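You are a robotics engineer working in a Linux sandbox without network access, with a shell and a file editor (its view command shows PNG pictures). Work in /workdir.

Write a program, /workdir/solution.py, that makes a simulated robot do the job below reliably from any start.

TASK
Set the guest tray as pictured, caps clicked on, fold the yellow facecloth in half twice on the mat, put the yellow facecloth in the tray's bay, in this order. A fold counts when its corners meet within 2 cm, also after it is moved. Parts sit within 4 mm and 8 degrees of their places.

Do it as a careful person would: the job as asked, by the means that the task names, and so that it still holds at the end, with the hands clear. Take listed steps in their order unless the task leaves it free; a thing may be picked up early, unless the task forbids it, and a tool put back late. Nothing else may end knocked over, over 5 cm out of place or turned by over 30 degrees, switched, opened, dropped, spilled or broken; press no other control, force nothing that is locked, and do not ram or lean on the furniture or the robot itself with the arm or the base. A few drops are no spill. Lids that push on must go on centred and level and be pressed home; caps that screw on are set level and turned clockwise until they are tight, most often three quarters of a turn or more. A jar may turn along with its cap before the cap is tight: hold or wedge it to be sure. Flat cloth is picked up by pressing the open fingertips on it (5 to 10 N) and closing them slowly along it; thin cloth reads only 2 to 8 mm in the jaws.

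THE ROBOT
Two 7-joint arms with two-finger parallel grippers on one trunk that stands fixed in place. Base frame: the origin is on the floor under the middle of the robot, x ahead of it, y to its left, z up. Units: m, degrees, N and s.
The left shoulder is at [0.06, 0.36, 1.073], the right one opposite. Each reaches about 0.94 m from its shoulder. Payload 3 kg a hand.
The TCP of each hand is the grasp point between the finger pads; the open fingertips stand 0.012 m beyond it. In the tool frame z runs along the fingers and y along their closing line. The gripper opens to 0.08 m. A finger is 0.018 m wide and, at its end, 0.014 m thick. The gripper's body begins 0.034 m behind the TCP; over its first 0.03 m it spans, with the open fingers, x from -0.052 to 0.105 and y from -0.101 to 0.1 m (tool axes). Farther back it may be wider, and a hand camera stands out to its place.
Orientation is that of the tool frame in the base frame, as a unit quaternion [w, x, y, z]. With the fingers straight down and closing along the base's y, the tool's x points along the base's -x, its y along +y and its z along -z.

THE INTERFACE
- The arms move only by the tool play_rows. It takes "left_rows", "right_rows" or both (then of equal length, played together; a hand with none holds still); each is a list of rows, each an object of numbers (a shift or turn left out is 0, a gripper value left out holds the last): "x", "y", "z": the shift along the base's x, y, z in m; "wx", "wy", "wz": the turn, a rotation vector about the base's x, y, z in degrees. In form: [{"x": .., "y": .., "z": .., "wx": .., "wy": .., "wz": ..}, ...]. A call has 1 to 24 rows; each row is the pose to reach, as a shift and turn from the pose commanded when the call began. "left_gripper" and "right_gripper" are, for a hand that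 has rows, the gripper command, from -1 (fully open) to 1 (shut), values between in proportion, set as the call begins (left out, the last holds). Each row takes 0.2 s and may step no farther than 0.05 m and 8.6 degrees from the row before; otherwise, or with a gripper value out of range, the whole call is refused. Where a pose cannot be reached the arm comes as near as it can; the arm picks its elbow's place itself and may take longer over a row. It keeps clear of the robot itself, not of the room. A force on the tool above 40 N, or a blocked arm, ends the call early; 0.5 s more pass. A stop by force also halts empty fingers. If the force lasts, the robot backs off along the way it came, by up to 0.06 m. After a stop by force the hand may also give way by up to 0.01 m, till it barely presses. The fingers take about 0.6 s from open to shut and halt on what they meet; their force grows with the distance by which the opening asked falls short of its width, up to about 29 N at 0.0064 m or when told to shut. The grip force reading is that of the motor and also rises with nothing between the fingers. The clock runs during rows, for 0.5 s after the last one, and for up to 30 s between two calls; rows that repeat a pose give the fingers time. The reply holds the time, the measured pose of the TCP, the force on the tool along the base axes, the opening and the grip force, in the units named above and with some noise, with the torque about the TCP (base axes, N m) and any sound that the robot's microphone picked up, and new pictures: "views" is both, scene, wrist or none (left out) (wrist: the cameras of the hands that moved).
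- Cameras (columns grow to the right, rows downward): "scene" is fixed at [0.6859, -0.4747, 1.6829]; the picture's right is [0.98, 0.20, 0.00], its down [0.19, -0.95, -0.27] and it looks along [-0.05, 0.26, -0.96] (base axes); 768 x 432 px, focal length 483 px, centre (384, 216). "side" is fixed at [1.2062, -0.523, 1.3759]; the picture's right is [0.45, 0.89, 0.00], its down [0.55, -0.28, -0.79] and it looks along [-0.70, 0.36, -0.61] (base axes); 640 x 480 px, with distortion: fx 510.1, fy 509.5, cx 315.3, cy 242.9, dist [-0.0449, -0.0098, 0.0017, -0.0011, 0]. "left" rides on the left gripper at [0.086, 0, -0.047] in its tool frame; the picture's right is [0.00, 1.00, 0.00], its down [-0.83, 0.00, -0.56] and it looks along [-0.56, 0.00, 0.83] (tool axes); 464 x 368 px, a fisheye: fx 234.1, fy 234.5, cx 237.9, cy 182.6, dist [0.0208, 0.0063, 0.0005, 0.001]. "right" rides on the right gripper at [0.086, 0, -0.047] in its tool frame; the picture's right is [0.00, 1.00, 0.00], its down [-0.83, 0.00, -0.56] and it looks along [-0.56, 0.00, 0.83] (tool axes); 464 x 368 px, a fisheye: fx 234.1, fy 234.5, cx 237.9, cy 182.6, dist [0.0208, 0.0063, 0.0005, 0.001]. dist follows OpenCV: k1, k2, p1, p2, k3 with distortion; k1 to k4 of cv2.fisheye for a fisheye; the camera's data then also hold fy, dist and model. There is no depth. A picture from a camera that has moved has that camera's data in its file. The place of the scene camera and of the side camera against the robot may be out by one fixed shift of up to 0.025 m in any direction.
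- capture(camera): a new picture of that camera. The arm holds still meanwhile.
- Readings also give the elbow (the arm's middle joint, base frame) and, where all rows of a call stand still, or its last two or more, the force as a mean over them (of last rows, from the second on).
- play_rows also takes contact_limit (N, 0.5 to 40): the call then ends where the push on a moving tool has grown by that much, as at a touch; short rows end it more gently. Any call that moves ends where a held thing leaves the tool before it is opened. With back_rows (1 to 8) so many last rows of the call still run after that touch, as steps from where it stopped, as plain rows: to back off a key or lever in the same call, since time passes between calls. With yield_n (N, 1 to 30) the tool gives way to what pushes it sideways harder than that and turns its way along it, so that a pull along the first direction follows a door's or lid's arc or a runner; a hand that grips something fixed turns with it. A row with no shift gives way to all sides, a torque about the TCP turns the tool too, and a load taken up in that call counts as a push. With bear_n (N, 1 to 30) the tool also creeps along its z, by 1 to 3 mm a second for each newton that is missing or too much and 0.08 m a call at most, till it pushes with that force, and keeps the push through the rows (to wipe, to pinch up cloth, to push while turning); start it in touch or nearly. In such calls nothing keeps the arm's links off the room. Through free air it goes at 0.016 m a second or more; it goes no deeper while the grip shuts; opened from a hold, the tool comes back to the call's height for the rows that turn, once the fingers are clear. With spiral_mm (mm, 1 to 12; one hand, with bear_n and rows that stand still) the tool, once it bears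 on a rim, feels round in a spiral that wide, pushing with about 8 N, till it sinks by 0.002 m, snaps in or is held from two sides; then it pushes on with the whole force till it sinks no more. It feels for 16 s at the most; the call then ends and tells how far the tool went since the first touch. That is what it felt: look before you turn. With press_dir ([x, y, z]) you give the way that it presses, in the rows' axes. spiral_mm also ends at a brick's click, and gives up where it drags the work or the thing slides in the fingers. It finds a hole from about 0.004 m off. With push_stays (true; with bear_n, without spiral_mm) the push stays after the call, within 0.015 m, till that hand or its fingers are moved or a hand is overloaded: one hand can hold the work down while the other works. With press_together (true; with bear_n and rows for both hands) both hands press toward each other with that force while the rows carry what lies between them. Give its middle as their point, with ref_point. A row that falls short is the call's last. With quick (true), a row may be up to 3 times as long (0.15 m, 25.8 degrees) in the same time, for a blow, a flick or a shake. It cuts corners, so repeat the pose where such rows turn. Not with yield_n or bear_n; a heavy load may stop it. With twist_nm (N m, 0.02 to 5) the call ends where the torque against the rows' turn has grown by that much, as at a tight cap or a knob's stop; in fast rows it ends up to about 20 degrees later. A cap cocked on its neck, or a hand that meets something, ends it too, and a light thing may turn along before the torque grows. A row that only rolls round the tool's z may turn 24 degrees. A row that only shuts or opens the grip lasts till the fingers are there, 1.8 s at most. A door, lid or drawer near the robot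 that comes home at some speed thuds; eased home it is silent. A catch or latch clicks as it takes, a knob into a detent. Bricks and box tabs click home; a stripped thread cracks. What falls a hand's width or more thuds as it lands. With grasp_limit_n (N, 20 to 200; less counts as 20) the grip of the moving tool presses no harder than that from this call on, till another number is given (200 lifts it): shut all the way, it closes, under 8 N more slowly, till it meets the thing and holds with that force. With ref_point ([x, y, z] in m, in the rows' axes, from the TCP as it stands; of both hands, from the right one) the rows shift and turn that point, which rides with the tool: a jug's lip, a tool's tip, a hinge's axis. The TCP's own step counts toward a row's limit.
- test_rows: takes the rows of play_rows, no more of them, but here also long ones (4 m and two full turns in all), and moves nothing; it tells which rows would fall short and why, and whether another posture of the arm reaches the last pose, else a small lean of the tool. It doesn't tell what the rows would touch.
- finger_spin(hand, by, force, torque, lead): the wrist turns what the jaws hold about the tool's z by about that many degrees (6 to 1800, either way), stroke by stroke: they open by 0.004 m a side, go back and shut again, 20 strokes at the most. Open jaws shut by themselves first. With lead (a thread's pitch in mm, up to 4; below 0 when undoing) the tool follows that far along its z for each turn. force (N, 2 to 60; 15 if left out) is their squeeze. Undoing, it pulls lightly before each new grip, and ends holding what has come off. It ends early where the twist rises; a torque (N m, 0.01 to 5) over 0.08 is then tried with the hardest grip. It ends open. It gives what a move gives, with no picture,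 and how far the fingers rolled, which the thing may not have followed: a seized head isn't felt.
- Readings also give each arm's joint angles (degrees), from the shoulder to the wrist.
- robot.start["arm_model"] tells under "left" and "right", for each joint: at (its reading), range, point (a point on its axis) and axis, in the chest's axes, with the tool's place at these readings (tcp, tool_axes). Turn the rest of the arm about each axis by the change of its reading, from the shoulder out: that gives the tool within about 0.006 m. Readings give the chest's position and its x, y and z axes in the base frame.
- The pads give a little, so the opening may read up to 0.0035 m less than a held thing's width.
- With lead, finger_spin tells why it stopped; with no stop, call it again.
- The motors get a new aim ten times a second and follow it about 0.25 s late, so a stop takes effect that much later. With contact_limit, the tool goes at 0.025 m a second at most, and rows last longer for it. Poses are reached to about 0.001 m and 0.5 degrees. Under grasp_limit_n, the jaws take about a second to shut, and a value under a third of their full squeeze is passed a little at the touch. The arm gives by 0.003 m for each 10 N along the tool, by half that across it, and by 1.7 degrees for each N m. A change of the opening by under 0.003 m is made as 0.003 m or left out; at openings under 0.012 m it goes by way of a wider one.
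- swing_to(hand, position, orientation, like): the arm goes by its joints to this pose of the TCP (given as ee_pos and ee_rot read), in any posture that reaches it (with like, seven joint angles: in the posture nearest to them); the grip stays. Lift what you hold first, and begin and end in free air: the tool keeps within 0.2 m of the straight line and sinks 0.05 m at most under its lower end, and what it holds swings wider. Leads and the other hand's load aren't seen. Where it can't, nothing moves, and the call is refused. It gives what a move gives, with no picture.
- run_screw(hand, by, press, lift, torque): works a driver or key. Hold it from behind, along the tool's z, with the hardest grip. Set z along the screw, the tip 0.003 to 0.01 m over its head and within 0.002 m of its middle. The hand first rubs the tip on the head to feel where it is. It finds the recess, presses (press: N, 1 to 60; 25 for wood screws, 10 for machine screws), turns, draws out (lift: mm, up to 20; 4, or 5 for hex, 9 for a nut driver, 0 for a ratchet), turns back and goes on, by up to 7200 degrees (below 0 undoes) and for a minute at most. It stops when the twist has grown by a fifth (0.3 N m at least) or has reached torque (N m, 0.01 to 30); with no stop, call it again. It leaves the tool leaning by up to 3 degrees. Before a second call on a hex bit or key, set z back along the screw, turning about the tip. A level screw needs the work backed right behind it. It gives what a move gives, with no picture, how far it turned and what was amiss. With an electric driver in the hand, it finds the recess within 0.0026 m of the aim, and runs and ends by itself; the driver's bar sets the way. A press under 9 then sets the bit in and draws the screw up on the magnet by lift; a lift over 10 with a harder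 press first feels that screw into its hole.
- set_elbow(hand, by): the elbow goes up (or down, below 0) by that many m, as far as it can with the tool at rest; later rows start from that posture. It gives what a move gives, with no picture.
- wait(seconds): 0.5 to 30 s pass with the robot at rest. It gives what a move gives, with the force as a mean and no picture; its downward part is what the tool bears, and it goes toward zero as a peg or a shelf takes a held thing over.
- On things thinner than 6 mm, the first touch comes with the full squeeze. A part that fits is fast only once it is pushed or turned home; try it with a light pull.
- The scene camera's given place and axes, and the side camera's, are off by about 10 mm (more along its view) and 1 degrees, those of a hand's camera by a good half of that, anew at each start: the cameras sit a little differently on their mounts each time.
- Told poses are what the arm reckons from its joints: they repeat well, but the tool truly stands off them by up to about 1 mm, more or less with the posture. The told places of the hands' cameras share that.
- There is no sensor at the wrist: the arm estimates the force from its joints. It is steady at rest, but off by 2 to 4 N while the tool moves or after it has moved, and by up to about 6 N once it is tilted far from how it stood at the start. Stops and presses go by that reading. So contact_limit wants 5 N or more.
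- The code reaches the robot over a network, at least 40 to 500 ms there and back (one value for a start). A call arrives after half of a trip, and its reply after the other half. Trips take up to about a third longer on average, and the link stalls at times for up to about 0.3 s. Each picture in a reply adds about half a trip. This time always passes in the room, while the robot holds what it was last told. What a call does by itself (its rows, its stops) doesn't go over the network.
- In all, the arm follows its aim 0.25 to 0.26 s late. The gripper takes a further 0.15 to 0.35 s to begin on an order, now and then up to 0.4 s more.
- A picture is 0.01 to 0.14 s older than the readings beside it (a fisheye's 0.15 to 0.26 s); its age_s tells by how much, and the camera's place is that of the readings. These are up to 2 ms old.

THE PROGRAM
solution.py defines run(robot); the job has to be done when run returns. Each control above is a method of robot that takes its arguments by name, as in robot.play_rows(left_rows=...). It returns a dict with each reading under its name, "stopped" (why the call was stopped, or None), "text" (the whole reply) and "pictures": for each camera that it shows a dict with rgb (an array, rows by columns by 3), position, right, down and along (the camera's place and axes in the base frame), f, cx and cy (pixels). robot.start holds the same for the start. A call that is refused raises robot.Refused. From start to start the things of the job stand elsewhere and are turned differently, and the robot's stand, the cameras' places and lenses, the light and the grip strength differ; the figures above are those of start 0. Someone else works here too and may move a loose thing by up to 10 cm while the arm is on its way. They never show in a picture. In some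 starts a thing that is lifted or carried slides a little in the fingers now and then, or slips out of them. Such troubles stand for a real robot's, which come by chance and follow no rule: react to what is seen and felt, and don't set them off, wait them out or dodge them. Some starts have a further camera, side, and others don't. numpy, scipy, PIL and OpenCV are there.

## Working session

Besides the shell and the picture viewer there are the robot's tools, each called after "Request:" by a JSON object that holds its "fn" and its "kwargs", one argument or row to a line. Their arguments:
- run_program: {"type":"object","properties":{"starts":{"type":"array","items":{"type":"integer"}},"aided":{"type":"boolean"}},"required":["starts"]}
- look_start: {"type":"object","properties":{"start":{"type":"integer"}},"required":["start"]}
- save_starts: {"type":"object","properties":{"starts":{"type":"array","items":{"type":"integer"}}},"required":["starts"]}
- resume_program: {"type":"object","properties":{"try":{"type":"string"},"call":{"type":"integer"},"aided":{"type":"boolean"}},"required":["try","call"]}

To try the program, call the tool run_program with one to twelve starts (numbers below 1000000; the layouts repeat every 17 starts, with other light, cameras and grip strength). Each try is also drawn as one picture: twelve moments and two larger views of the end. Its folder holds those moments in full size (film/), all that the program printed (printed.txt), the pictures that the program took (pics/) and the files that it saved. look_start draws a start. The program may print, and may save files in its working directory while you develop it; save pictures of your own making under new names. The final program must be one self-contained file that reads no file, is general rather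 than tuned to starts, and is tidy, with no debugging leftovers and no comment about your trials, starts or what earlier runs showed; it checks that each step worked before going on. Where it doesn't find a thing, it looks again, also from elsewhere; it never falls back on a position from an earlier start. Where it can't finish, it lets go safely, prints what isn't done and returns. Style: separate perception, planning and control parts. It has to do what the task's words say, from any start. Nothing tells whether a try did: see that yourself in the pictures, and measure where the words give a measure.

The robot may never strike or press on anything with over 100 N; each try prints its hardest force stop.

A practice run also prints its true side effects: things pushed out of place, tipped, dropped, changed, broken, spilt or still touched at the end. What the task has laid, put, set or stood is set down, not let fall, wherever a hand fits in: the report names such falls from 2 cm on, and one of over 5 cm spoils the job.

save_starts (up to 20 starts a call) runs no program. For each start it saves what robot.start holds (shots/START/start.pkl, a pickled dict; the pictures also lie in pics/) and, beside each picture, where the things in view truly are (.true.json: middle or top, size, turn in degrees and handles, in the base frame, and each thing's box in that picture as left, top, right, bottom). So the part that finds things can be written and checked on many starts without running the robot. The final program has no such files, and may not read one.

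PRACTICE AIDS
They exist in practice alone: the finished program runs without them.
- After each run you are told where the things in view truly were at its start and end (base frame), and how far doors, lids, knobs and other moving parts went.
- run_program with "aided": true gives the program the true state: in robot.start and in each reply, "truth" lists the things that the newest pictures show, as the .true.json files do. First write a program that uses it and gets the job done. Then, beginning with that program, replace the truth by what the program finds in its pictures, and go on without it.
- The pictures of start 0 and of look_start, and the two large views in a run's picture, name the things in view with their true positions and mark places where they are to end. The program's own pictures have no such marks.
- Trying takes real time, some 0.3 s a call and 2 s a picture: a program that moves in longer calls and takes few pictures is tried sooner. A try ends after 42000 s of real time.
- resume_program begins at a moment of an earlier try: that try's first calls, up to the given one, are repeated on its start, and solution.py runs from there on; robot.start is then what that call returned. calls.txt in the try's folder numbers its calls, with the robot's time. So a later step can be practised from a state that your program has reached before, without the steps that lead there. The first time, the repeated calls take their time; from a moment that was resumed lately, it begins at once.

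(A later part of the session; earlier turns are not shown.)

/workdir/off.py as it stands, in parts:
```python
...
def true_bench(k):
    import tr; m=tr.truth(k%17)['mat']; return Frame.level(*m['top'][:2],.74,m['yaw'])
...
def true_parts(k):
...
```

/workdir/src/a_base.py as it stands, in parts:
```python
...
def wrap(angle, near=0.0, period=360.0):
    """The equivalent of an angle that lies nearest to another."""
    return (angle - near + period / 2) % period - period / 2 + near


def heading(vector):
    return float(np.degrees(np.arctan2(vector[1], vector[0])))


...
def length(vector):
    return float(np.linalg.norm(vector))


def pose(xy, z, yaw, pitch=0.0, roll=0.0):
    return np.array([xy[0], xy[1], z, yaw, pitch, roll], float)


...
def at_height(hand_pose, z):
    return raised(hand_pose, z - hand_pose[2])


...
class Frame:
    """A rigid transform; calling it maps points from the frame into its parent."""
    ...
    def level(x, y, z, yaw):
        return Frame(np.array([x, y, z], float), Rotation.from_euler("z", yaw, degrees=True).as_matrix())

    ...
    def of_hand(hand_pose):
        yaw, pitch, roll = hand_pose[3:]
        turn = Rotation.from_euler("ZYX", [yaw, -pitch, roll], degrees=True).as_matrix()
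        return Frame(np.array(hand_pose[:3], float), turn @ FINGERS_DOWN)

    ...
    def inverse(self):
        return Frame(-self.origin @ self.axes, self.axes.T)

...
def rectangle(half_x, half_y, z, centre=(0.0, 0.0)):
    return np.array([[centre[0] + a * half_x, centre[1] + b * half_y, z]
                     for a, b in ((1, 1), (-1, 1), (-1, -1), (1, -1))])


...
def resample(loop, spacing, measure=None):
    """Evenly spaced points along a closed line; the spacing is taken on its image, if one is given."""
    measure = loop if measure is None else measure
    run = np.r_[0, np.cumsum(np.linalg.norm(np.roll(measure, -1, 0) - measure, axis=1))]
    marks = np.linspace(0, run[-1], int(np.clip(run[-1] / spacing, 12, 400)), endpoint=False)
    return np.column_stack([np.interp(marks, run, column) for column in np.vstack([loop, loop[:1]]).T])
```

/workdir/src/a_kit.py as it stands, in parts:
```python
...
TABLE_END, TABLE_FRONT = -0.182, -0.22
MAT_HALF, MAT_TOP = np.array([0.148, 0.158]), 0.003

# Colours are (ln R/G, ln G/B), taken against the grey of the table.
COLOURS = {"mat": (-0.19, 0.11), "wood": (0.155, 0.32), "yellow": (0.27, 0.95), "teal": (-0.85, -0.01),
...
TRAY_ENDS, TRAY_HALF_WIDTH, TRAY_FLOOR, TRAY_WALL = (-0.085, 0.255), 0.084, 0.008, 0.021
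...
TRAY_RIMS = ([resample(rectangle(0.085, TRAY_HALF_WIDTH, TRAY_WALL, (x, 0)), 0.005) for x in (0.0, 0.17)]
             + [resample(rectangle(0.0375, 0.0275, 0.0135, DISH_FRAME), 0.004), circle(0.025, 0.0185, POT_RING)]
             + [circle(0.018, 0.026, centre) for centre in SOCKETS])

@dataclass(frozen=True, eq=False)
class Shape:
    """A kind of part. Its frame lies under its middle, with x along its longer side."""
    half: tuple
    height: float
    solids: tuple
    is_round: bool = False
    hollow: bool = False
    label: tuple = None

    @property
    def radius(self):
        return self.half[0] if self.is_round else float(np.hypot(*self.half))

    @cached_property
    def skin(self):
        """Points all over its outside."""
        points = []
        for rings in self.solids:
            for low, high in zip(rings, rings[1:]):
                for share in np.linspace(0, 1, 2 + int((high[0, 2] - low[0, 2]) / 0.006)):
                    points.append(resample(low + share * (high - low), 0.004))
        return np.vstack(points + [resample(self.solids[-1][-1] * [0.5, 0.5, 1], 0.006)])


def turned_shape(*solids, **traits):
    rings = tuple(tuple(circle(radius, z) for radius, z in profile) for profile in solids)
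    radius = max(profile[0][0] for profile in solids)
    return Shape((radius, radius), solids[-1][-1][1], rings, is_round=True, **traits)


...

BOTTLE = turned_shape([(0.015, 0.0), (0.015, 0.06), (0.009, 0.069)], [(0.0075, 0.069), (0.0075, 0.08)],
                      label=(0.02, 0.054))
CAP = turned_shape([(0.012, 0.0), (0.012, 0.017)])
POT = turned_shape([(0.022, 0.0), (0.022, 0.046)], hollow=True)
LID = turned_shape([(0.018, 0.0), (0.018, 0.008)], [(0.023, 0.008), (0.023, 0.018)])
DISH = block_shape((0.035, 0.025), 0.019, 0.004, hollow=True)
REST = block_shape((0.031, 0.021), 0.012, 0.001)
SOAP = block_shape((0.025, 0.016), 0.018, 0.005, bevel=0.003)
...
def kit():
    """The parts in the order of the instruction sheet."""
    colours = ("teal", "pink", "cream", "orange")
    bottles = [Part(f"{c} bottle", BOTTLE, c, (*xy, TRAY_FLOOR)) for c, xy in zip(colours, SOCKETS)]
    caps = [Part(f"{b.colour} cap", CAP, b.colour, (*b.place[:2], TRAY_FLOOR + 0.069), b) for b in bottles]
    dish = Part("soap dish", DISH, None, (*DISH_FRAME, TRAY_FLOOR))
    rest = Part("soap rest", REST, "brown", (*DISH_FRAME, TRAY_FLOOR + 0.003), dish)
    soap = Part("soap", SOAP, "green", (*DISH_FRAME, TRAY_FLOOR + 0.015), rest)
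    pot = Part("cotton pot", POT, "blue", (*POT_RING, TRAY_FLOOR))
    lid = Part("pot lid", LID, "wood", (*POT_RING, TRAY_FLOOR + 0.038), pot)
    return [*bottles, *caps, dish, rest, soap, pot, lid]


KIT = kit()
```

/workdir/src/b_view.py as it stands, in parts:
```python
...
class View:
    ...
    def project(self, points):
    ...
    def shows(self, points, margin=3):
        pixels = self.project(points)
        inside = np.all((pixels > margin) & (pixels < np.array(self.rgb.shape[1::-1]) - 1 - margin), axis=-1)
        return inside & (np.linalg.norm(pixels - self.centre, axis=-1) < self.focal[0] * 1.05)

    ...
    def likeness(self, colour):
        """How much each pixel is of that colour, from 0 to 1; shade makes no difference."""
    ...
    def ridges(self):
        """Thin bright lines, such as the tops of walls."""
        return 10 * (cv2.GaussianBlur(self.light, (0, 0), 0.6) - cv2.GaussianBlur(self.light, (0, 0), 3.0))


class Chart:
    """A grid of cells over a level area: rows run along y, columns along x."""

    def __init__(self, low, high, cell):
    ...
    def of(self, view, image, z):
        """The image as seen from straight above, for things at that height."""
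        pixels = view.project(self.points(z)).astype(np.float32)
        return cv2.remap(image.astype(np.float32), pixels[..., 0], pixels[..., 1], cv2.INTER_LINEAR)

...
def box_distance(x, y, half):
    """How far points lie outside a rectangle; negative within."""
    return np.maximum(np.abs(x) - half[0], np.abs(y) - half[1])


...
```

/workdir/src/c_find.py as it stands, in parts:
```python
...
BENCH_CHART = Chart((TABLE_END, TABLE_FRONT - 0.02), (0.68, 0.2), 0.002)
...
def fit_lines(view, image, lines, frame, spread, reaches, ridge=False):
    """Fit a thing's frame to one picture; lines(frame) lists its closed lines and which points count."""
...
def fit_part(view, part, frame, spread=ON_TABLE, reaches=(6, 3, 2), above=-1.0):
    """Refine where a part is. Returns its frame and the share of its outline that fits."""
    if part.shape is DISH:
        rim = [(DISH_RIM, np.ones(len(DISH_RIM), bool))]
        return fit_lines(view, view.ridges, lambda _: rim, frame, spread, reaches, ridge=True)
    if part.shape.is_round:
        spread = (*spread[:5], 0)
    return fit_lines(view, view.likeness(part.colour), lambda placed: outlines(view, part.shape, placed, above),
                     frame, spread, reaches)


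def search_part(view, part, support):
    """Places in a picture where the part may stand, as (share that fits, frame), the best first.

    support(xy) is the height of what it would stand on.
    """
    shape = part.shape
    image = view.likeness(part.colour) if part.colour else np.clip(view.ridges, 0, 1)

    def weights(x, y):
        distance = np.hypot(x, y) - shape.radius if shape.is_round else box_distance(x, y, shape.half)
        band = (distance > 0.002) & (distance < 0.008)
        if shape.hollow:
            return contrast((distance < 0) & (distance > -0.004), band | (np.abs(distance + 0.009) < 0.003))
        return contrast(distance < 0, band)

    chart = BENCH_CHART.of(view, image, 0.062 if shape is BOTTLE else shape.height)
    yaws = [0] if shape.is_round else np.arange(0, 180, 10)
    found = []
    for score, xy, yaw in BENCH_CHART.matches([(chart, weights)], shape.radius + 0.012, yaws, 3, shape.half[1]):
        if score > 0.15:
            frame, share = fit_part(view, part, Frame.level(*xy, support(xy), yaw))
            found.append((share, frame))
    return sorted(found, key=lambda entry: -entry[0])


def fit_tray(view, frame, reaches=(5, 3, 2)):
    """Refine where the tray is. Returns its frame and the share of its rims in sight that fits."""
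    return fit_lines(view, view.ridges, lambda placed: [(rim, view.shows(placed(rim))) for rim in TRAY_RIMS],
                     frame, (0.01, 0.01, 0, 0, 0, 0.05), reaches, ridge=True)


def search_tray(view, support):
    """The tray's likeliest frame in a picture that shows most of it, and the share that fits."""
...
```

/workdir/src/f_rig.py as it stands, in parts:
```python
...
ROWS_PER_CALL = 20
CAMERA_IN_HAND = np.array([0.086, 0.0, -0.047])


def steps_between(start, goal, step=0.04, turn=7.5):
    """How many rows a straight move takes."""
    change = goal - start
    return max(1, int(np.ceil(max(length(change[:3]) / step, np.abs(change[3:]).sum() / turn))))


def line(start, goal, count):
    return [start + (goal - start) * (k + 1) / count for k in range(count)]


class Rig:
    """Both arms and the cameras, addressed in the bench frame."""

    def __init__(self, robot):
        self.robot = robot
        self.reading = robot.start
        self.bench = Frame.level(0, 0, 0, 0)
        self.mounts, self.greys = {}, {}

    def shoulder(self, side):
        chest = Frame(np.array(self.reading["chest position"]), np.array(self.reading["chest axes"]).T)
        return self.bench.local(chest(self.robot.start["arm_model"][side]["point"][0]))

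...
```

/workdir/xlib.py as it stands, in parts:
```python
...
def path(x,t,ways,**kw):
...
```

View /workdir/v/a.png

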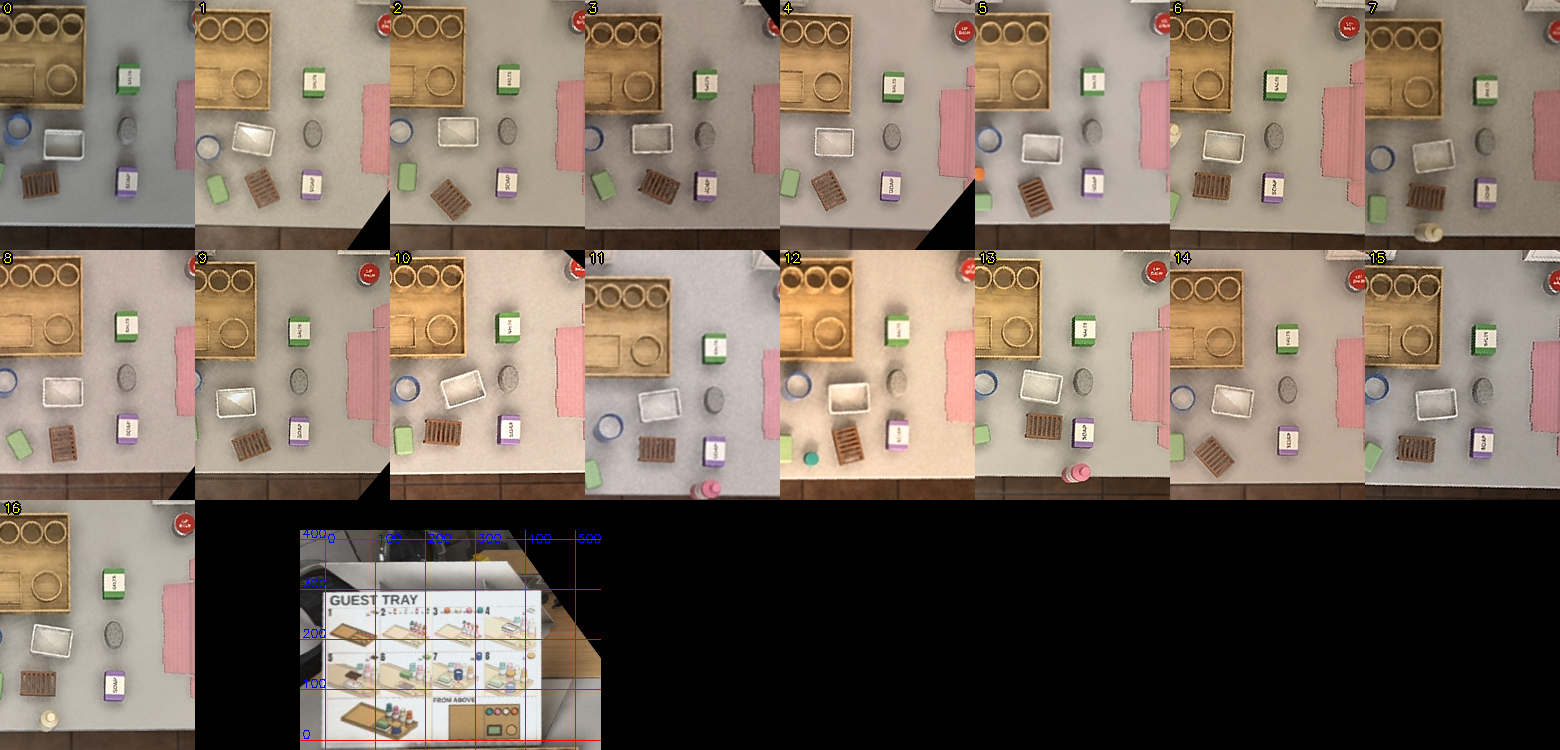

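```bash
cd /workdir; python - <<'E'
s=open('src/a_kit.py').read()
s=s.replace("BOTTLE = turned_shape([(0.015, 0.0), (0.015, 0.06), (0.009, 0.069)], [(0.0075, 0.069), (0.0075, 0.08)],\n                      label=(0.02, 0.054))",
"BOTTLE = turned_shape([(0.013, 0.0), (0.015, 0.004), (0.015, 0.061), (0.009, 0.068)],\n                      [(0.0075, 0.068), (0.0075, 0.08)], label=(0.02, 0.054), sure=0.45)")
s=s.replace("radius = max(profile[0][0] for profile in solids)","radius = max(radius for profile in solids for radius, _ in profile)")
s=s.replace("    label: tuple = None\n","    label: tuple = None\n    sure: float = 0.7\n")
s=s.replace('"""A kind of part. Its frame lies under its middle, with x along its longer side."""','"""A kind of part. Its frame lies under its middle, with x along its longer side.\n\n    A label hides the colour between two heights; sure is the share of outline that identifies it.\n    """')
s=s.replace("(0.022, 0.046)], hollow=True)","(0.022, 0.046)], hollow=True, sure=0.45)")
s=s.replace("0.019, 0.004, hollow=True)","0.019, 0.004, hollow=True, sure=0.85)")
s=s.replace("TRAY_FLOOR + 0.069","TRAY_FLOOR + 0.066")
s=s.replace("# Colours are","# The instruction board leans back behind the tray.\nBOARD_SPAN, BOARD_FOOT, BOARD_LEAN, BOARD_LENGTH = (-0.005, 0.45), 0.184, 29.0, 0.32\n\n# Colours are")
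open('src/a_kit.py','w').write(s)
s=open('src/b_view.py').read()
s=s.replace('''        return 10 * (cv2.GaussianBlur(self.light, (0, 0), 0.6) - cv2.GaussianBlur(self.light, (0, 0), 3.0))
''','''        return 10 * (cv2.GaussianBlur(self.light, (0, 0), 0.6) - cv2.GaussianBlur(self.light, (0, 0), 3.0))

    @cached_property
    def white_ridges(self):
        return self.ridges * np.exp(-(np.linalg.norm(self.chroma - self.grey, axis=2) / 0.17) ** 4)
''')
open('src/b_view.py','w').write(s)
s=open('src/c_find.py').read()
s=s.replace("fit_lines(view, view.ridges, lambda _: rim","fit_lines(view, view.white_ridges, lambda _: rim").replace("np.clip(view.ridges, 0, 1)\n\n    def weights","np.clip(view.white_ridges, 0, 1)\n\n    def weights")
s+='''

def silhouette(view, points):
    """The pixels that the hull of these points covers."""
    mask = np.zeros(view.light.shape, np.uint8)
    cv2.fillConvexPoly(mask, cv2.convexHull(np.round(view.project(points)).astype(np.int32)), 1)
    return mask


def cloth_mask(view):
    """The pixels of the cloth, with its white stripes."""
    yellow = (view.likeness("yellow") > 0.6).astype(np.uint8)
    count, labels, stats, _ = cv2.connectedComponentsWithStats(cv2.morphologyEx(yellow, cv2.MORPH_CLOSE, disc(9)))
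    return labels == 1 + np.argmax(stats[1:, cv2.CC_STAT_AREA]) if count > 1 else labels > 0


def disc(radius):
    return cv2.getStructuringElement(cv2.MORPH_ELLIPSE, (2 * radius + 1,) * 2)


class Scene:
    """What is known of the bench: the tray, the loose and the placed parts, and what else is in the way."""

    def __init__(self):
        self.tray = None
        self.loose = {}
        self.placed = []
        self.cloth = np.zeros((0, 3))
        self.clutter = np.zeros((0, 3))

    @staticmethod
    def ground(xy):
        return MAT_TOP if box_distance(*xy, MAT_HALF) < 0 else 0.0

    def over_tray(self, xy, margin=0.0):
        x, y, _ = self.tray.local([*xy, 0])
        return box_distance(x - np.mean(TRAY_ENDS), y, (0.17, TRAY_HALF_WIDTH)) < margin

    def support(self, xy):
        return self.tray.origin[2] + TRAY_FLOOR if self.over_tray(xy) else self.ground(xy)

    def place_of(self, part):
        return self.tray @ Frame.level(*part.place, 0)

    def frames(self):
        return {**self.loose, **{part: self.place_of(part) for part in self.placed}}

    def see_tray(self, view):
        """Update the tray from a picture; tells whether it was found."""
        if self.tray is not None:
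            frame, share = fit_tray(view, self.tray)
        if self.tray is None or share < 0.6:
            frame, share = search_tray(view, self.ground)
        if share >= 0.6:
            self.tray = frame
        return share >= 0.6

    def _is_other_part(self, view, part, frame):
        """Whether a match lies on a taller part that is known to be there."""
        middle = tuple(view.project(frame([0, 0, part.shape.height])))
        return any(cv2.pointPolygonTest(cv2.convexHull(view.project(place(other.shape.skin)).astype(np.float32)),
                                        middle, False) > 0
                   for other, place in self.frames().items()
                   if other is not part and other.shape.height > 1.5 * part.shape.height and other.colour == part.colour)

    def _find(self, view, part):
        """The part's best match in a picture, as (share that fits, frame), or None."""
        if part in self.loose and view.shows(self.loose[part].origin):
            frame, share = fit_part(view, part, self.loose[part])
            if share >= part.shape.sure and length(frame.xy - self.loose[part].xy) < 0.008:
                return share, frame
        matches = [(share, frame) for share, frame in search_part(view, part, self.support)
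                   if share >= part.shape.sure and not self._is_other_part(view, part, frame)]
        return matches[0] if matches else None

    def survey(self, views):
        """Find all parts that are not placed anew, each from the picture that shows it best."""
        self.loose = {}
        for part in KIT:
            matches = [(share - 0.5 * length(frame.xy - view.frame.xy), frame) for view in views
                       if part not in self.placed and (match := self._find(view, part)) for share, frame in [match]]
            if matches:
                self.loose[part] = max(matches, key=lambda match: match[0])[1]
        self.clutter = np.vstack([self._clutter(view, views) for view in views])

    def see_part(self, view, wanted):
        """Update one part from a close picture, and any other that has plainly moved. Tells whether it was found."""
        for part in [part for part in self.loose if part is not wanted]:
            match = self._find(view, part)
            if match and match[0] > max(0.85, part.shape.sure) and length(match[1].xy - self.loose[part].xy) > 0.008:
                self.loose[part] = match[1]
        match = self._find(view, wanted)
        if match:
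            self.loose[wanted] = match[1]
        return match is not None

    def _clutter(self, view, views):
        """Points on the edges of unknown things, for the cells that this picture sees most steeply."""
        known = silhouette(view, self.tray(np.vstack(TRAY_RIMS + [TRAY_RIMS[k] * [1, 1, 0] for k in (0, 1)])))
        for part, frame in self.loose.items():
            known |= silhouette(view, frame(part.shape.skin))
        smooth = cv2.GaussianBlur(view.light, (0, 0), 0.8)
        edges = np.hypot(cv2.Sobel(smooth, -1, 1, 0), cv2.Sobel(smooth, -1, 0, 1)) > 0.55
        chart = BENCH_CHART.of(view, edges & (cv2.dilate(known, disc(6)) == 0), 0.015) > 0.5
        xy = BENCH_CHART.xy[chart]
        steepest = np.argmin([np.linalg.norm(xy - other.frame.xy, axis=1) for other in views], axis=0) == views.index(view)
        xy = xy[steepest & (xy[:, 0] > MAT_HALF[0] + 0.012) & (xy[:, 1] > TABLE_FRONT + 0.012) & (xy[:, 1] < 0.16)]
        return np.vstack([np.column_stack([xy[::2], np.full(len(xy[::2]), z)]) for z in (0.008, 0.022)])
'''
open('src/c_find.py','w').write(s)
E
cat > src/e_plan.py <<'E'


# ======================================================================================
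# Planning: reach, clearance and grasps
# ======================================================================================

FINGERTIP = 0.012
CAMERA_IN_HAND, CAMERA_ALONG = np.array([0.086, 0.0, -0.047]), np.array([-0.563, 0.0, 0.826])
WRIST_BEHIND, WRIST_ASIDE, WRIST_RADIUS = 0.207, 0.088, 0.07
EASY_STRETCH, FULL_STRETCH = 0.71, 0.7185
WRIST_TURN = (-100.0, 198.0)
BOARD = np.array([[x, BOARD_FOOT + s * np.sin(np.radians(BOARD_LEAN)), s * np.cos(np.radians(BOARD_LEAN))]
                  for x in np.linspace(*BOARD_SPAN, 24) for s in np.linspace(0, BOARD_LENGTH, 33)])


def viewpoint(xy, height, yaw, pitch):
    """The hand pose whose camera looks at a spot on the table from that height."""
    axes = Frame.of_hand(pose((0, 0), 0, yaw, pitch)).axes
    along = axes @ CAMERA_ALONG
    position = np.array([*xy, 0]) + along * height / along[2] - axes @ CAMERA_IN_HAND
    return pose(position, position[2], yaw, pitch)


@dataclass
class Arm:
    """Where an arm can take its hand."""
    shoulder: np.ndarray

    def outward(self, point):
        return heading(point[:2] - self.shoulder[:2])

    def wrist(self, hand_pose):
        hand = Frame.of_hand(hand_pose)
        toward = hand.local(self.shoulder)[:2]
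        return hand([*toward * WRIST_ASIDE / length(toward), -WRIST_BEHIND])

    def stretch(self, hand_pose):
        return length(self.wrist(hand_pose) - self.shoulder)

    def wound(self, hand_pose):
        """The same pose with its yaw in the wrist's range, or None if the wrist cannot turn there."""
        turn = wrap(hand_pose[3] - self.outward(hand_pose), np.mean(WRIST_TURN))
        if not WRIST_TURN[0] <= turn <= WRIST_TURN[1]:
            return None
        return np.array([*hand_pose[:3], self.outward(hand_pose) + turn, *hand_pose[4:]])


def hand_boxes(opening):
    """The hand as boxes (low corner, high corner) in the tool frame, with y folded over."""
    gap = opening / 2
    return np.array([[[-0.009, gap, -0.004], [0.009, gap + 0.014, FINGERTIP]],
                     [[-0.01, gap, -0.012], [0.01, gap + 0.02, -0.004]],
                     [[-0.01, gap, -0.034], [0.01, gap + 0.027, -0.012]],
                     [[-0.052, 0.0, -0.11], [0.105, 0.101, -0.034]],
                     [[-0.06, 0.0, -0.26], [0.06, 0.06, -0.11]]])


def clearance(arm, hand_pose, opening, points):
    """The gap between the hand or wrist and the nearest of the points; negative where they overlap."""
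    if not len(points):
        return np.inf
    local = Frame.of_hand(hand_pose).local(points)
    local[:, 1] = np.abs(local[:, 1])
    boxes = hand_boxes(opening)[:, :, None]
    hand = np.maximum(boxes[:, 0] - local, local - boxes[:, 1]).max(axis=2).min()
    return min(hand, np.linalg.norm(points - arm.wrist(hand_pose), axis=1).min() - WRIST_RADIUS)


def lowest_points(hand_pose):
    """How far the fingertips and the hand's body reach below the TCP."""
    down = -Frame.of_hand(hand_pose).axes[2]
    boxes = hand_boxes(0.0) * down
    return boxes.max(axis=1).sum(axis=1)[[0, 3]]


def fixtures(scene):
    return np.vstack([BOARD, scene.tray(np.vstack(TRAY_RIMS)), scene.clutter])


def obstacles(scene, without=()):
    parts = [frame(part.shape.skin) for part, frame in scene.frames().items() if part not in without]
    return np.vstack([fixtures(scene), *parts])


@dataclass(frozen=True)
class Grasp:
    """A way to hold a part: the hand's pose in the part's frame, and the jaws' opening and final width.

    A fitting grasp leaves the part free to go into its place in the tray.
    """
    pose: np.ndarray
    opening: float
    width: float
    fitting: bool
    cost: float = 0.0
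    skew: float = 0.0

    def on(self, frame):
        return np.array([*frame(self.pose[:3]), frame.yaw + self.pose[3] + self.skew, *self.pose[4:]])

    def held(self):
        """The part's frame in the tool frame."""
        return Frame.of_hand(self.pose).inverse()


GRIP_HEIGHT = {BOTTLE: 0.055, CAP: 0.0138, POT: 0.036, LID: 0.017, DISH: 0.0245, REST: 0.0185, SOAP: 0.0185}


def upright_grasps(shape):
    """Grasps from straight above, as (spot, height, yaw, width, margins of the opening, fitting)."""
    height = GRIP_HEIGHT[shape]
    if shape.is_round:
        return [((0, 0), height, yaw, 2 * shape.radius, (0.022, 0.012), True) for yaw in range(0, 360, 15)]
    long, short = shape.half
    grasps = []
    for turn in (0, 180):
        grasps.append(((0, 0), height, 90 + turn, 2 * long, (0.016, 0.009), True))
        grasps.append(((0, 0), 0.014, 90 + turn, 2 * long, (0.016, 0.009), False))
        for x in (0.0, 0.012 - long, long - 0.012):
            grasps.append(((x, 0), 0.014, turn, 2 * short, (0.022, 0.009), False))
            if shape.hollow:
                grasps += [((0.75 * x, side * (short - 0.0015)), 0.018, turn, 0.003, (0.01,), False) for side in (-1, 1)]
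    return grasps


def grasps_of(shape):
    """All grasps of a shape: also leaning ones, which reach farther, and skewed ones, which turn it as they shut."""
    grasps = []
    for spot, height, yaw, width, margins, fitting in upright_grasps(shape):
        for pitch in (0, -15, -25, -35, -45, 15):
            leaning = pose(spot, height, yaw, pitch)
            leaning[2] = max(height, lowest_points(leaning)[0] + 0.0015)
            if leaning[2] < lowest_points(leaning)[1] + 0.004:
                continue
            cost = abs(pitch) / 15 + 40 * length(spot)
            grasps += [Grasp(leaning, min(width + margin, 0.08), width, fitting and not pitch, cost + 0.7 * k)
                       for k, margin in enumerate(margins)]
            if shape is REST and pitch < 0:
                grasps += [Grasp(leaning, min(width + 0.03, 0.08), width, False, cost + 3, skew) for skew in (-18, 18)]
    return grasps


GRASPS = {shape: grasps_of(shape) for shape in GRIP_HEIGHT}


@dataclass
class Move:
    """Take a part with a grasp and put it at a frame: into its place, or aside."""
    part: Part
    grasp: Grasp
    goal: Frame
    final: bool


class Planner:
    """Chooses grasps, places to put things and routes for one arm."""

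    def __init__(self, scene, arm):
        self.scene, self.arm = scene, arm

    def strain(self, hand_pose, opening, points, least=0.0015):
        """The cost of a hand pose: higher when it is tight or stretched, infinite when it will not do."""
        hand_pose = self.arm.wound(hand_pose)
        if hand_pose is None or (stretch := self.arm.stretch(hand_pose)) > FULL_STRETCH:
            return np.inf
        gap = clearance(self.arm, hand_pose, opening, points)
        if gap < least:
            return np.inf
        turn = abs(hand_pose[3] - self.arm.outward(hand_pose) - 45)
        return 200 * max(0.009 - gap, 0) + 400 * max(stretch - EASY_STRETCH, 0) + turn / 150

    def _best_goal(self, part, grasp, goals, points, least):
        costs = [self.strain(Grasp(grasp.pose, 0, 0, False).on(goal), grasp.width + 0.007, points, least) for goal in goals]
        return min(costs), goals[int(np.argmin(costs))]

    def _picks(self, part, grasps, points):
        """The grasps that can be made where the part stands, the easiest first."""
        costs = [(grasp.cost + self.strain(grasp.on(self.scene.loose[part]), grasp.opening, points), k)
                 for k, grasp in enumerate(grasps)]
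        return [(cost, grasps[k]) for cost, k in sorted(costs) if np.isfinite(cost)]

    def into_place(self, part):
        """Moves that take the part straight to its place, the easiest first."""
        points = obstacles(self.scene, [part])
        around_place = obstacles(self.scene, [part, part.base, part.base and part.base.base])
        place = self.scene.place_of(part)
        goals = [place @ Frame.level(0, 0, 0, yaw) for yaw in (range(0, 360, 15) if part.shape.is_round else (0, 180))]
        moves = []
        for cost, grasp in self._picks(part, [grasp for grasp in GRASPS[part.shape] if grasp.fitting], points)[:6]:
            extra, goal = self._best_goal(part, grasp, goals, around_place, -0.001)
            if np.isfinite(extra):
                moves.append((cost + extra, Move(part, grasp, goal, True)))
        return [move for _, move in sorted(moves, key=lambda entry: entry[0])]

    def free_spots(self, part, keep_out=lambda xy: False):
        """Spots on the table with room all round, the nearest to the part first."""
        points = np.vstack([obstacles(self.scene, [part])[len(BOARD):], self.scene.cloth])[::3, :2]
        spots = [xy for xy in Chart((0.2, TABLE_FRONT + 0.07), (0.5, 0.1), 0.02).xy.reshape(-1, 2)
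                 if not self.scene.over_tray(xy, 0.03) and not keep_out(xy)
                 and self.arm.stretch(pose(xy, 0.02, 0)) < EASY_STRETCH - 0.04]
        room = [np.linalg.norm(points - xy, axis=1).min() - part.shape.radius for xy in spots]
        costs = [length(xy - self.scene.loose[part].xy) + 6 * max(0.055 - gap, 0) for xy, gap in zip(spots, room)]
        return [spots[k] for k in np.argsort(costs) if room[k] > 0.012]

    def aside(self, part, keep_out=lambda xy: False):
        """Moves that put the part on a free spot in easy reach."""
        points = obstacles(self.scene, [part])
        spots = self.free_spots(part, keep_out)[:40:2]
        moves = []
        for _, grasp in self._picks(part, GRASPS[part.shape], points)[:4]:
            yaw = self.scene.loose[part].yaw
            yaws = [yaw + turn for turn in (0, -30, 30)] if part.shape.is_round else [wrap(0, yaw, 180), wrap(90, yaw, 180)]
            for xy in spots:
                cost, goal = self._best_goal(part, grasp, [Frame.level(*xy, 0, yaw) for yaw in yaws], points, 0.006)
                if np.isfinite(cost):
                    moves.append(Move(part, grasp, goal, False))
                    break
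        return moves

    def unblock(self, part):
        """Moves that put aside another part which is in the way of taking this one."""
        others = {other: frame(other.shape.skin) for other, frame in self.scene.loose.items() if other is not part}
        choices = []
        for cost, grasp in self._picks(part, GRASPS[part.shape], obstacles(self.scene, self.scene.loose))[:40]:
            hand_pose = grasp.on(self.scene.loose[part])
            blockers = [other for other, skin in others.items() if clearance(self.arm, hand_pose, grasp.opening, skin) < 0.002]
            choices.append((cost + 4 * len(blockers), blockers))
        near = self.scene.loose[part].xy
        for _, blockers in sorted(choices, key=lambda choice: choice[0]):
            for other in blockers:
                if moves := self.aside(other, lambda xy: length(xy - near) < 0.16 or abs(xy[1] - near[1]) < 0.09):
                    return moves
        return []

    def travel_height(self, start, goal, opening, load=None):
        """The lowest height from which the hand and its load clear everything on the straight way."""
        part, held = load or (None, None)
        points = np.vstack([obstacles(self.scene, [part]), self.scene.cloth])
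        way = line(start, goal, steps_between(start, goal, 0.012, 10))
        height = max(start[2], goal[2])
        while height < 0.4:
            if all(self._passes(at_height(step, height), opening, points, part, held) for step in way):
                break
            height += 0.008
        return height

    def _passes(self, hand_pose, opening, points, part, held):
        if part is not None:
            skin = Frame.of_hand(hand_pose)(held(part.shape.skin))
            middle = skin[:, :2].mean(0)
            near = np.linalg.norm(points[:, :2] - middle, axis=1) < np.linalg.norm(skin[:, :2] - middle, axis=1).max() + 0.008
            if near.any() and points[near, 2].max() > skin[:, 2].min() - 0.004:
                return False
        return clearance(self.arm, hand_pose, opening, points) > 0.004
E
python - <<'E'
s=open('/workdir/src/f_rig.py').read()
i=s.index('def steps_between'); j=s.index('class Rig')
fn=s[i:j]; s=s[:i]+s[j:]; s=s.replace("CAMERA_IN_HAND = np.array([0.086, 0.0, -0.047])\n","")
open('/workdir/src/f_rig.py','w').write(s)
b=open('/workdir/src/a_base.py').read()
b=b.replace("@dataclass\nclass Frame",fn+"@dataclass\nclass Frame")
open('/workdir/src/a_base.py','w').write(b)
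E
python build.py; cat > /tmp/t13.py <<'E'
import sys; sys.path.insert(0,'/workdir')
from off import *
import time
def sim(k):
    b=true_bench(k); sc=Scene(); sc.loose=true_parts(k); sc.tray=Frame.level(-.088,.08,.003,0)
    sc.clutter=np.vstack([resample(rectangle(hx,hy,z,(.598,y)),.004) for z in(.008,.022) for hx,hy,y in((.019,.026,.045),(.018,.027,-.05),(.019,.026,-.14))])
    pl=Planner(sc,Arm(b.local([.06,-.36,1.073]))); out=[]
    for p in KIT:
        for n in range(6):
            m=pl.into_place(p) or pl.aside(p) or pl.unblock(p)
            if not m: out.append('FAIL '+p.name); sc.loose.pop(p); break
            m=m[0]; hp=m.grasp.on(sc.loose[m.part])
            if m.final:
                sc.loose.pop(p); sc.placed.append(p); out.append('%.0f'%wrap(m.grasp.on(m.goal)[3])); break
            out.append('[%s p%d s%d w%d st%.0f ->%d,%d]'%(m.part.name,m.grasp.pose[4],m.grasp.skew,m.grasp.width*1000,pl.arm.stretch(hp)*1000,*m.goal.xy*1000)); sc.loose[m.part]=m.goal
    return out
for k in range(17):
    t=time.time(); print(k,' '.join(sim(k)),round(time.time()-t,1))
E
python /tmp/t13.py
```

```text
0 90 0 0 -0 150 150 30 30 [cotton pot p0 s0 w44 st696 ->339,29] [soap dish p-25 s0 w3 st698 ->260,-50] 90 [soap rest p0 s0 w42 st712 ->260,-50] 90 90 90 90 3.5
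1 90 0 0 -0 150 150 30 30 [cotton pot p15 s0 w44 st684 ->319,49] [soap dish p-25 s0 w3 st708 ->220,-110] 90 [soap p15 s0 w50 st678 ->260,-50] [soap rest p-45 s-18 w62 st710 ->200,-150] 90 90 90 90 3.4
2 90 0 0 0 150 150 30 30 [cotton pot p0 s0 w44 st701 ->339,49] [soap dish p-25 s0 w50 st716 ->279,-50] 90 [soap rest p-25 s18 w42 st713 ->279,-70] 90 90 90 90 3.3
3 120 -180 -180 -180 150 150 150 150 90 [soap rest p0 s0 w42 st638 ->399,89] 90 90 90 105 3.1
4 90 0 0 -0 150 150 30 30 [soap dish p-25 s0 w3 st707 ->319,69] 90 [soap rest p-25 s-18 w62 st706 ->299,49] 90 90 90 90 2.9
5 90 0 0 0 150 150 30 30 [cotton pot p0 s0 w44 st698 ->339,29] [soap dish p-25 s0 w3 st709 ->220,-90] 90 [soap rest p-35 s-18 w62 st698 ->220,-150] 90 90 90 90 3.2
6 120 -180 -180 -180 150 150 150 150 90 90 90 90 105 2.8
7 90 0 [cream bottle p-25 s0 w30 st710 ->339,-10] 0 0 150 150 30 30 [cotton pot p0 s0 w44 st705 ->339,29] [soap dish p-35 s0 w3 st706 ->200,-150] 90 [soap rest p-25 s0 w42 st701 ->200,-150] 90 90 90 90 3.4
8 90 -180 0 -0 150 150 30 30 [cotton pot p0 s0 w44 st700 ->299,29] [soap dish p-25 s0 w3 st708 ->200,-150] 90 [soap rest p-25 s0 w62 st711 ->200,-150] 90 90 90 90 3.2
9 120 -180 -180 -180 150 150 150 150 90 90 [soap p0 s0 w32 st593 ->439,-150] 90 90 105 2.9
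10 120 -180 -180 -180 150 150 150 150 90 90 90 90 105 2.8
11 120 -180 -180 -180 150 150 150 150 90 90 90 90 105 2.8
12 120 -180 -180 -180 150 150 150 150 90 90 90 90 105 2.8
13 120 -180 -180 -180 150 150 150 150 [soap dish p0 s0 w3 st705 ->319,49] 90 [soap rest p0 s0 w42 st701 ->279,49] 90 90 90 105 3.1
14 90 -0 -0 0 150 150 30 30 [cotton pot p0 s0 w44 st712 ->339,29] [soap dish p-25 s0 w3 st712 ->260,-50] 90 [soap rest p-25 s0 w42 st706 ->220,-130] 90 90 90 90 3.3
15 90 0 0 0 150 150 30 30 [cotton pot p0 s0 w44 st696 ->339,29] [soap dish p-35 s0 w3 st707 ->260,-50] 90 [soap rest p-15 s0 w42 st705 ->260,-70] 90 90 90 90 3.3
16 120 -180 -180 -180 150 150 150 150 90 90 [soap p0 s0 w32 st571 ->439,-150] 90 90 105 2.9
```

```bash
cd /workdir && ls && wc -l src/*.py && cat build.py dev.py
```

```text
__pycache__
build.py
cam.py
dev.py
exp
lib.py
mont.py
off.py
pics
runs
shots
solution.py
src
start0
tr.py
v
xlib.py
  135 src/a_base.py
  104 src/a_kit.py
  181 src/b_view.py
  255 src/c_find.py
  254 src/e_plan.py
   99 src/f_rig.py
 1028 total
import sys,glob
# build.py [exp file]  -> solution.py ; lib.py (no experiment) is always written too
src=''.join(open(f).read() for f in sorted(glob.glob('/workdir/src/*.py')))
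open('/workdir/lib.py','w').write(src)
if len(sys.argv)>1: src+="\n\nimport sys; sys.path.insert(0,'/workdir')\nfrom dev import *\n"+open(sys.argv[1]).read()
open('/workdir/solution.py','w').write(src)
"development hooks: logging wrapper round the robot"
import pickle,numpy as np,time,os
def log(*a):
    with open('log.txt','a') as f: print(*a,file=f)
class Rec:
    def __init__(s,robot):
        s._r=robot; s.start=robot.start; s.Refused=robot.Refused; s.n=0; s.truth={}; s.caps=[]; s.tag=''; s.last=robot.start; s._note(robot.start)
    def _note(s,r):
        t=r.get('truth')
        if t:
            caps=[x for x in t if x['name']=='bottle cap']
            if caps: s.caps=caps
            for x in t: s.truth[x['name']]=x
    def __getattr__(s,name):
        f=getattr(s._r,name)
        def call(**k):
            r=f(**k); s.n+=1; s._note(r)
            opt={a:b for a,b in k.items() if not a.endswith('_rows')}
            if name=='test_rows': log(' #%d test'%s.n,r['text'][:150].replace('\n',' '))
            elif name=='capture':
                log(' #%d capture'%s.n,k['camera'],s.tag)
                os.makedirs('d',exist_ok=True)
                pickle.dump(dict(picture=r['pictures'][k['camera']],camera=k['camera'],truth=r.get('truth'),tag=s.tag,reading={a:b for a,b in s.last.items() if a not in('pictures','text','truth')}),open('d/%03d.pkl'%s.n,'wb'))
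            else:
                s.last=r
                sides=[h for h in('left','right') if h+'_rows' in k or k.get('hand')==h] or ['right']
                extra=[l for l in r['text'].split('\n') if not l.startswith(('left_','right_','clock','chest','right joints','left joints'))]
                log(' #%d %s t=%.1f'%(s.n,name if name!='play_rows' else 'n=%d'%len(k[sides[0]+'_rows']),r['clock']),{a:(round(b,3) if isinstance(b,float) else b) for a,b in opt.items()} or '',*['%s %s F%s w%.1f g%.0f'%(h[0],r[h+'_ee_pos'],r[h+'_force'],1000*r[h+'_gripper_width'],r[h+'_finger_force']) for h in sides],'STOP '+str(r['stopped']) if r['stopped'] else '',' | '.join(extra)[:300])
            return r
        return call
```

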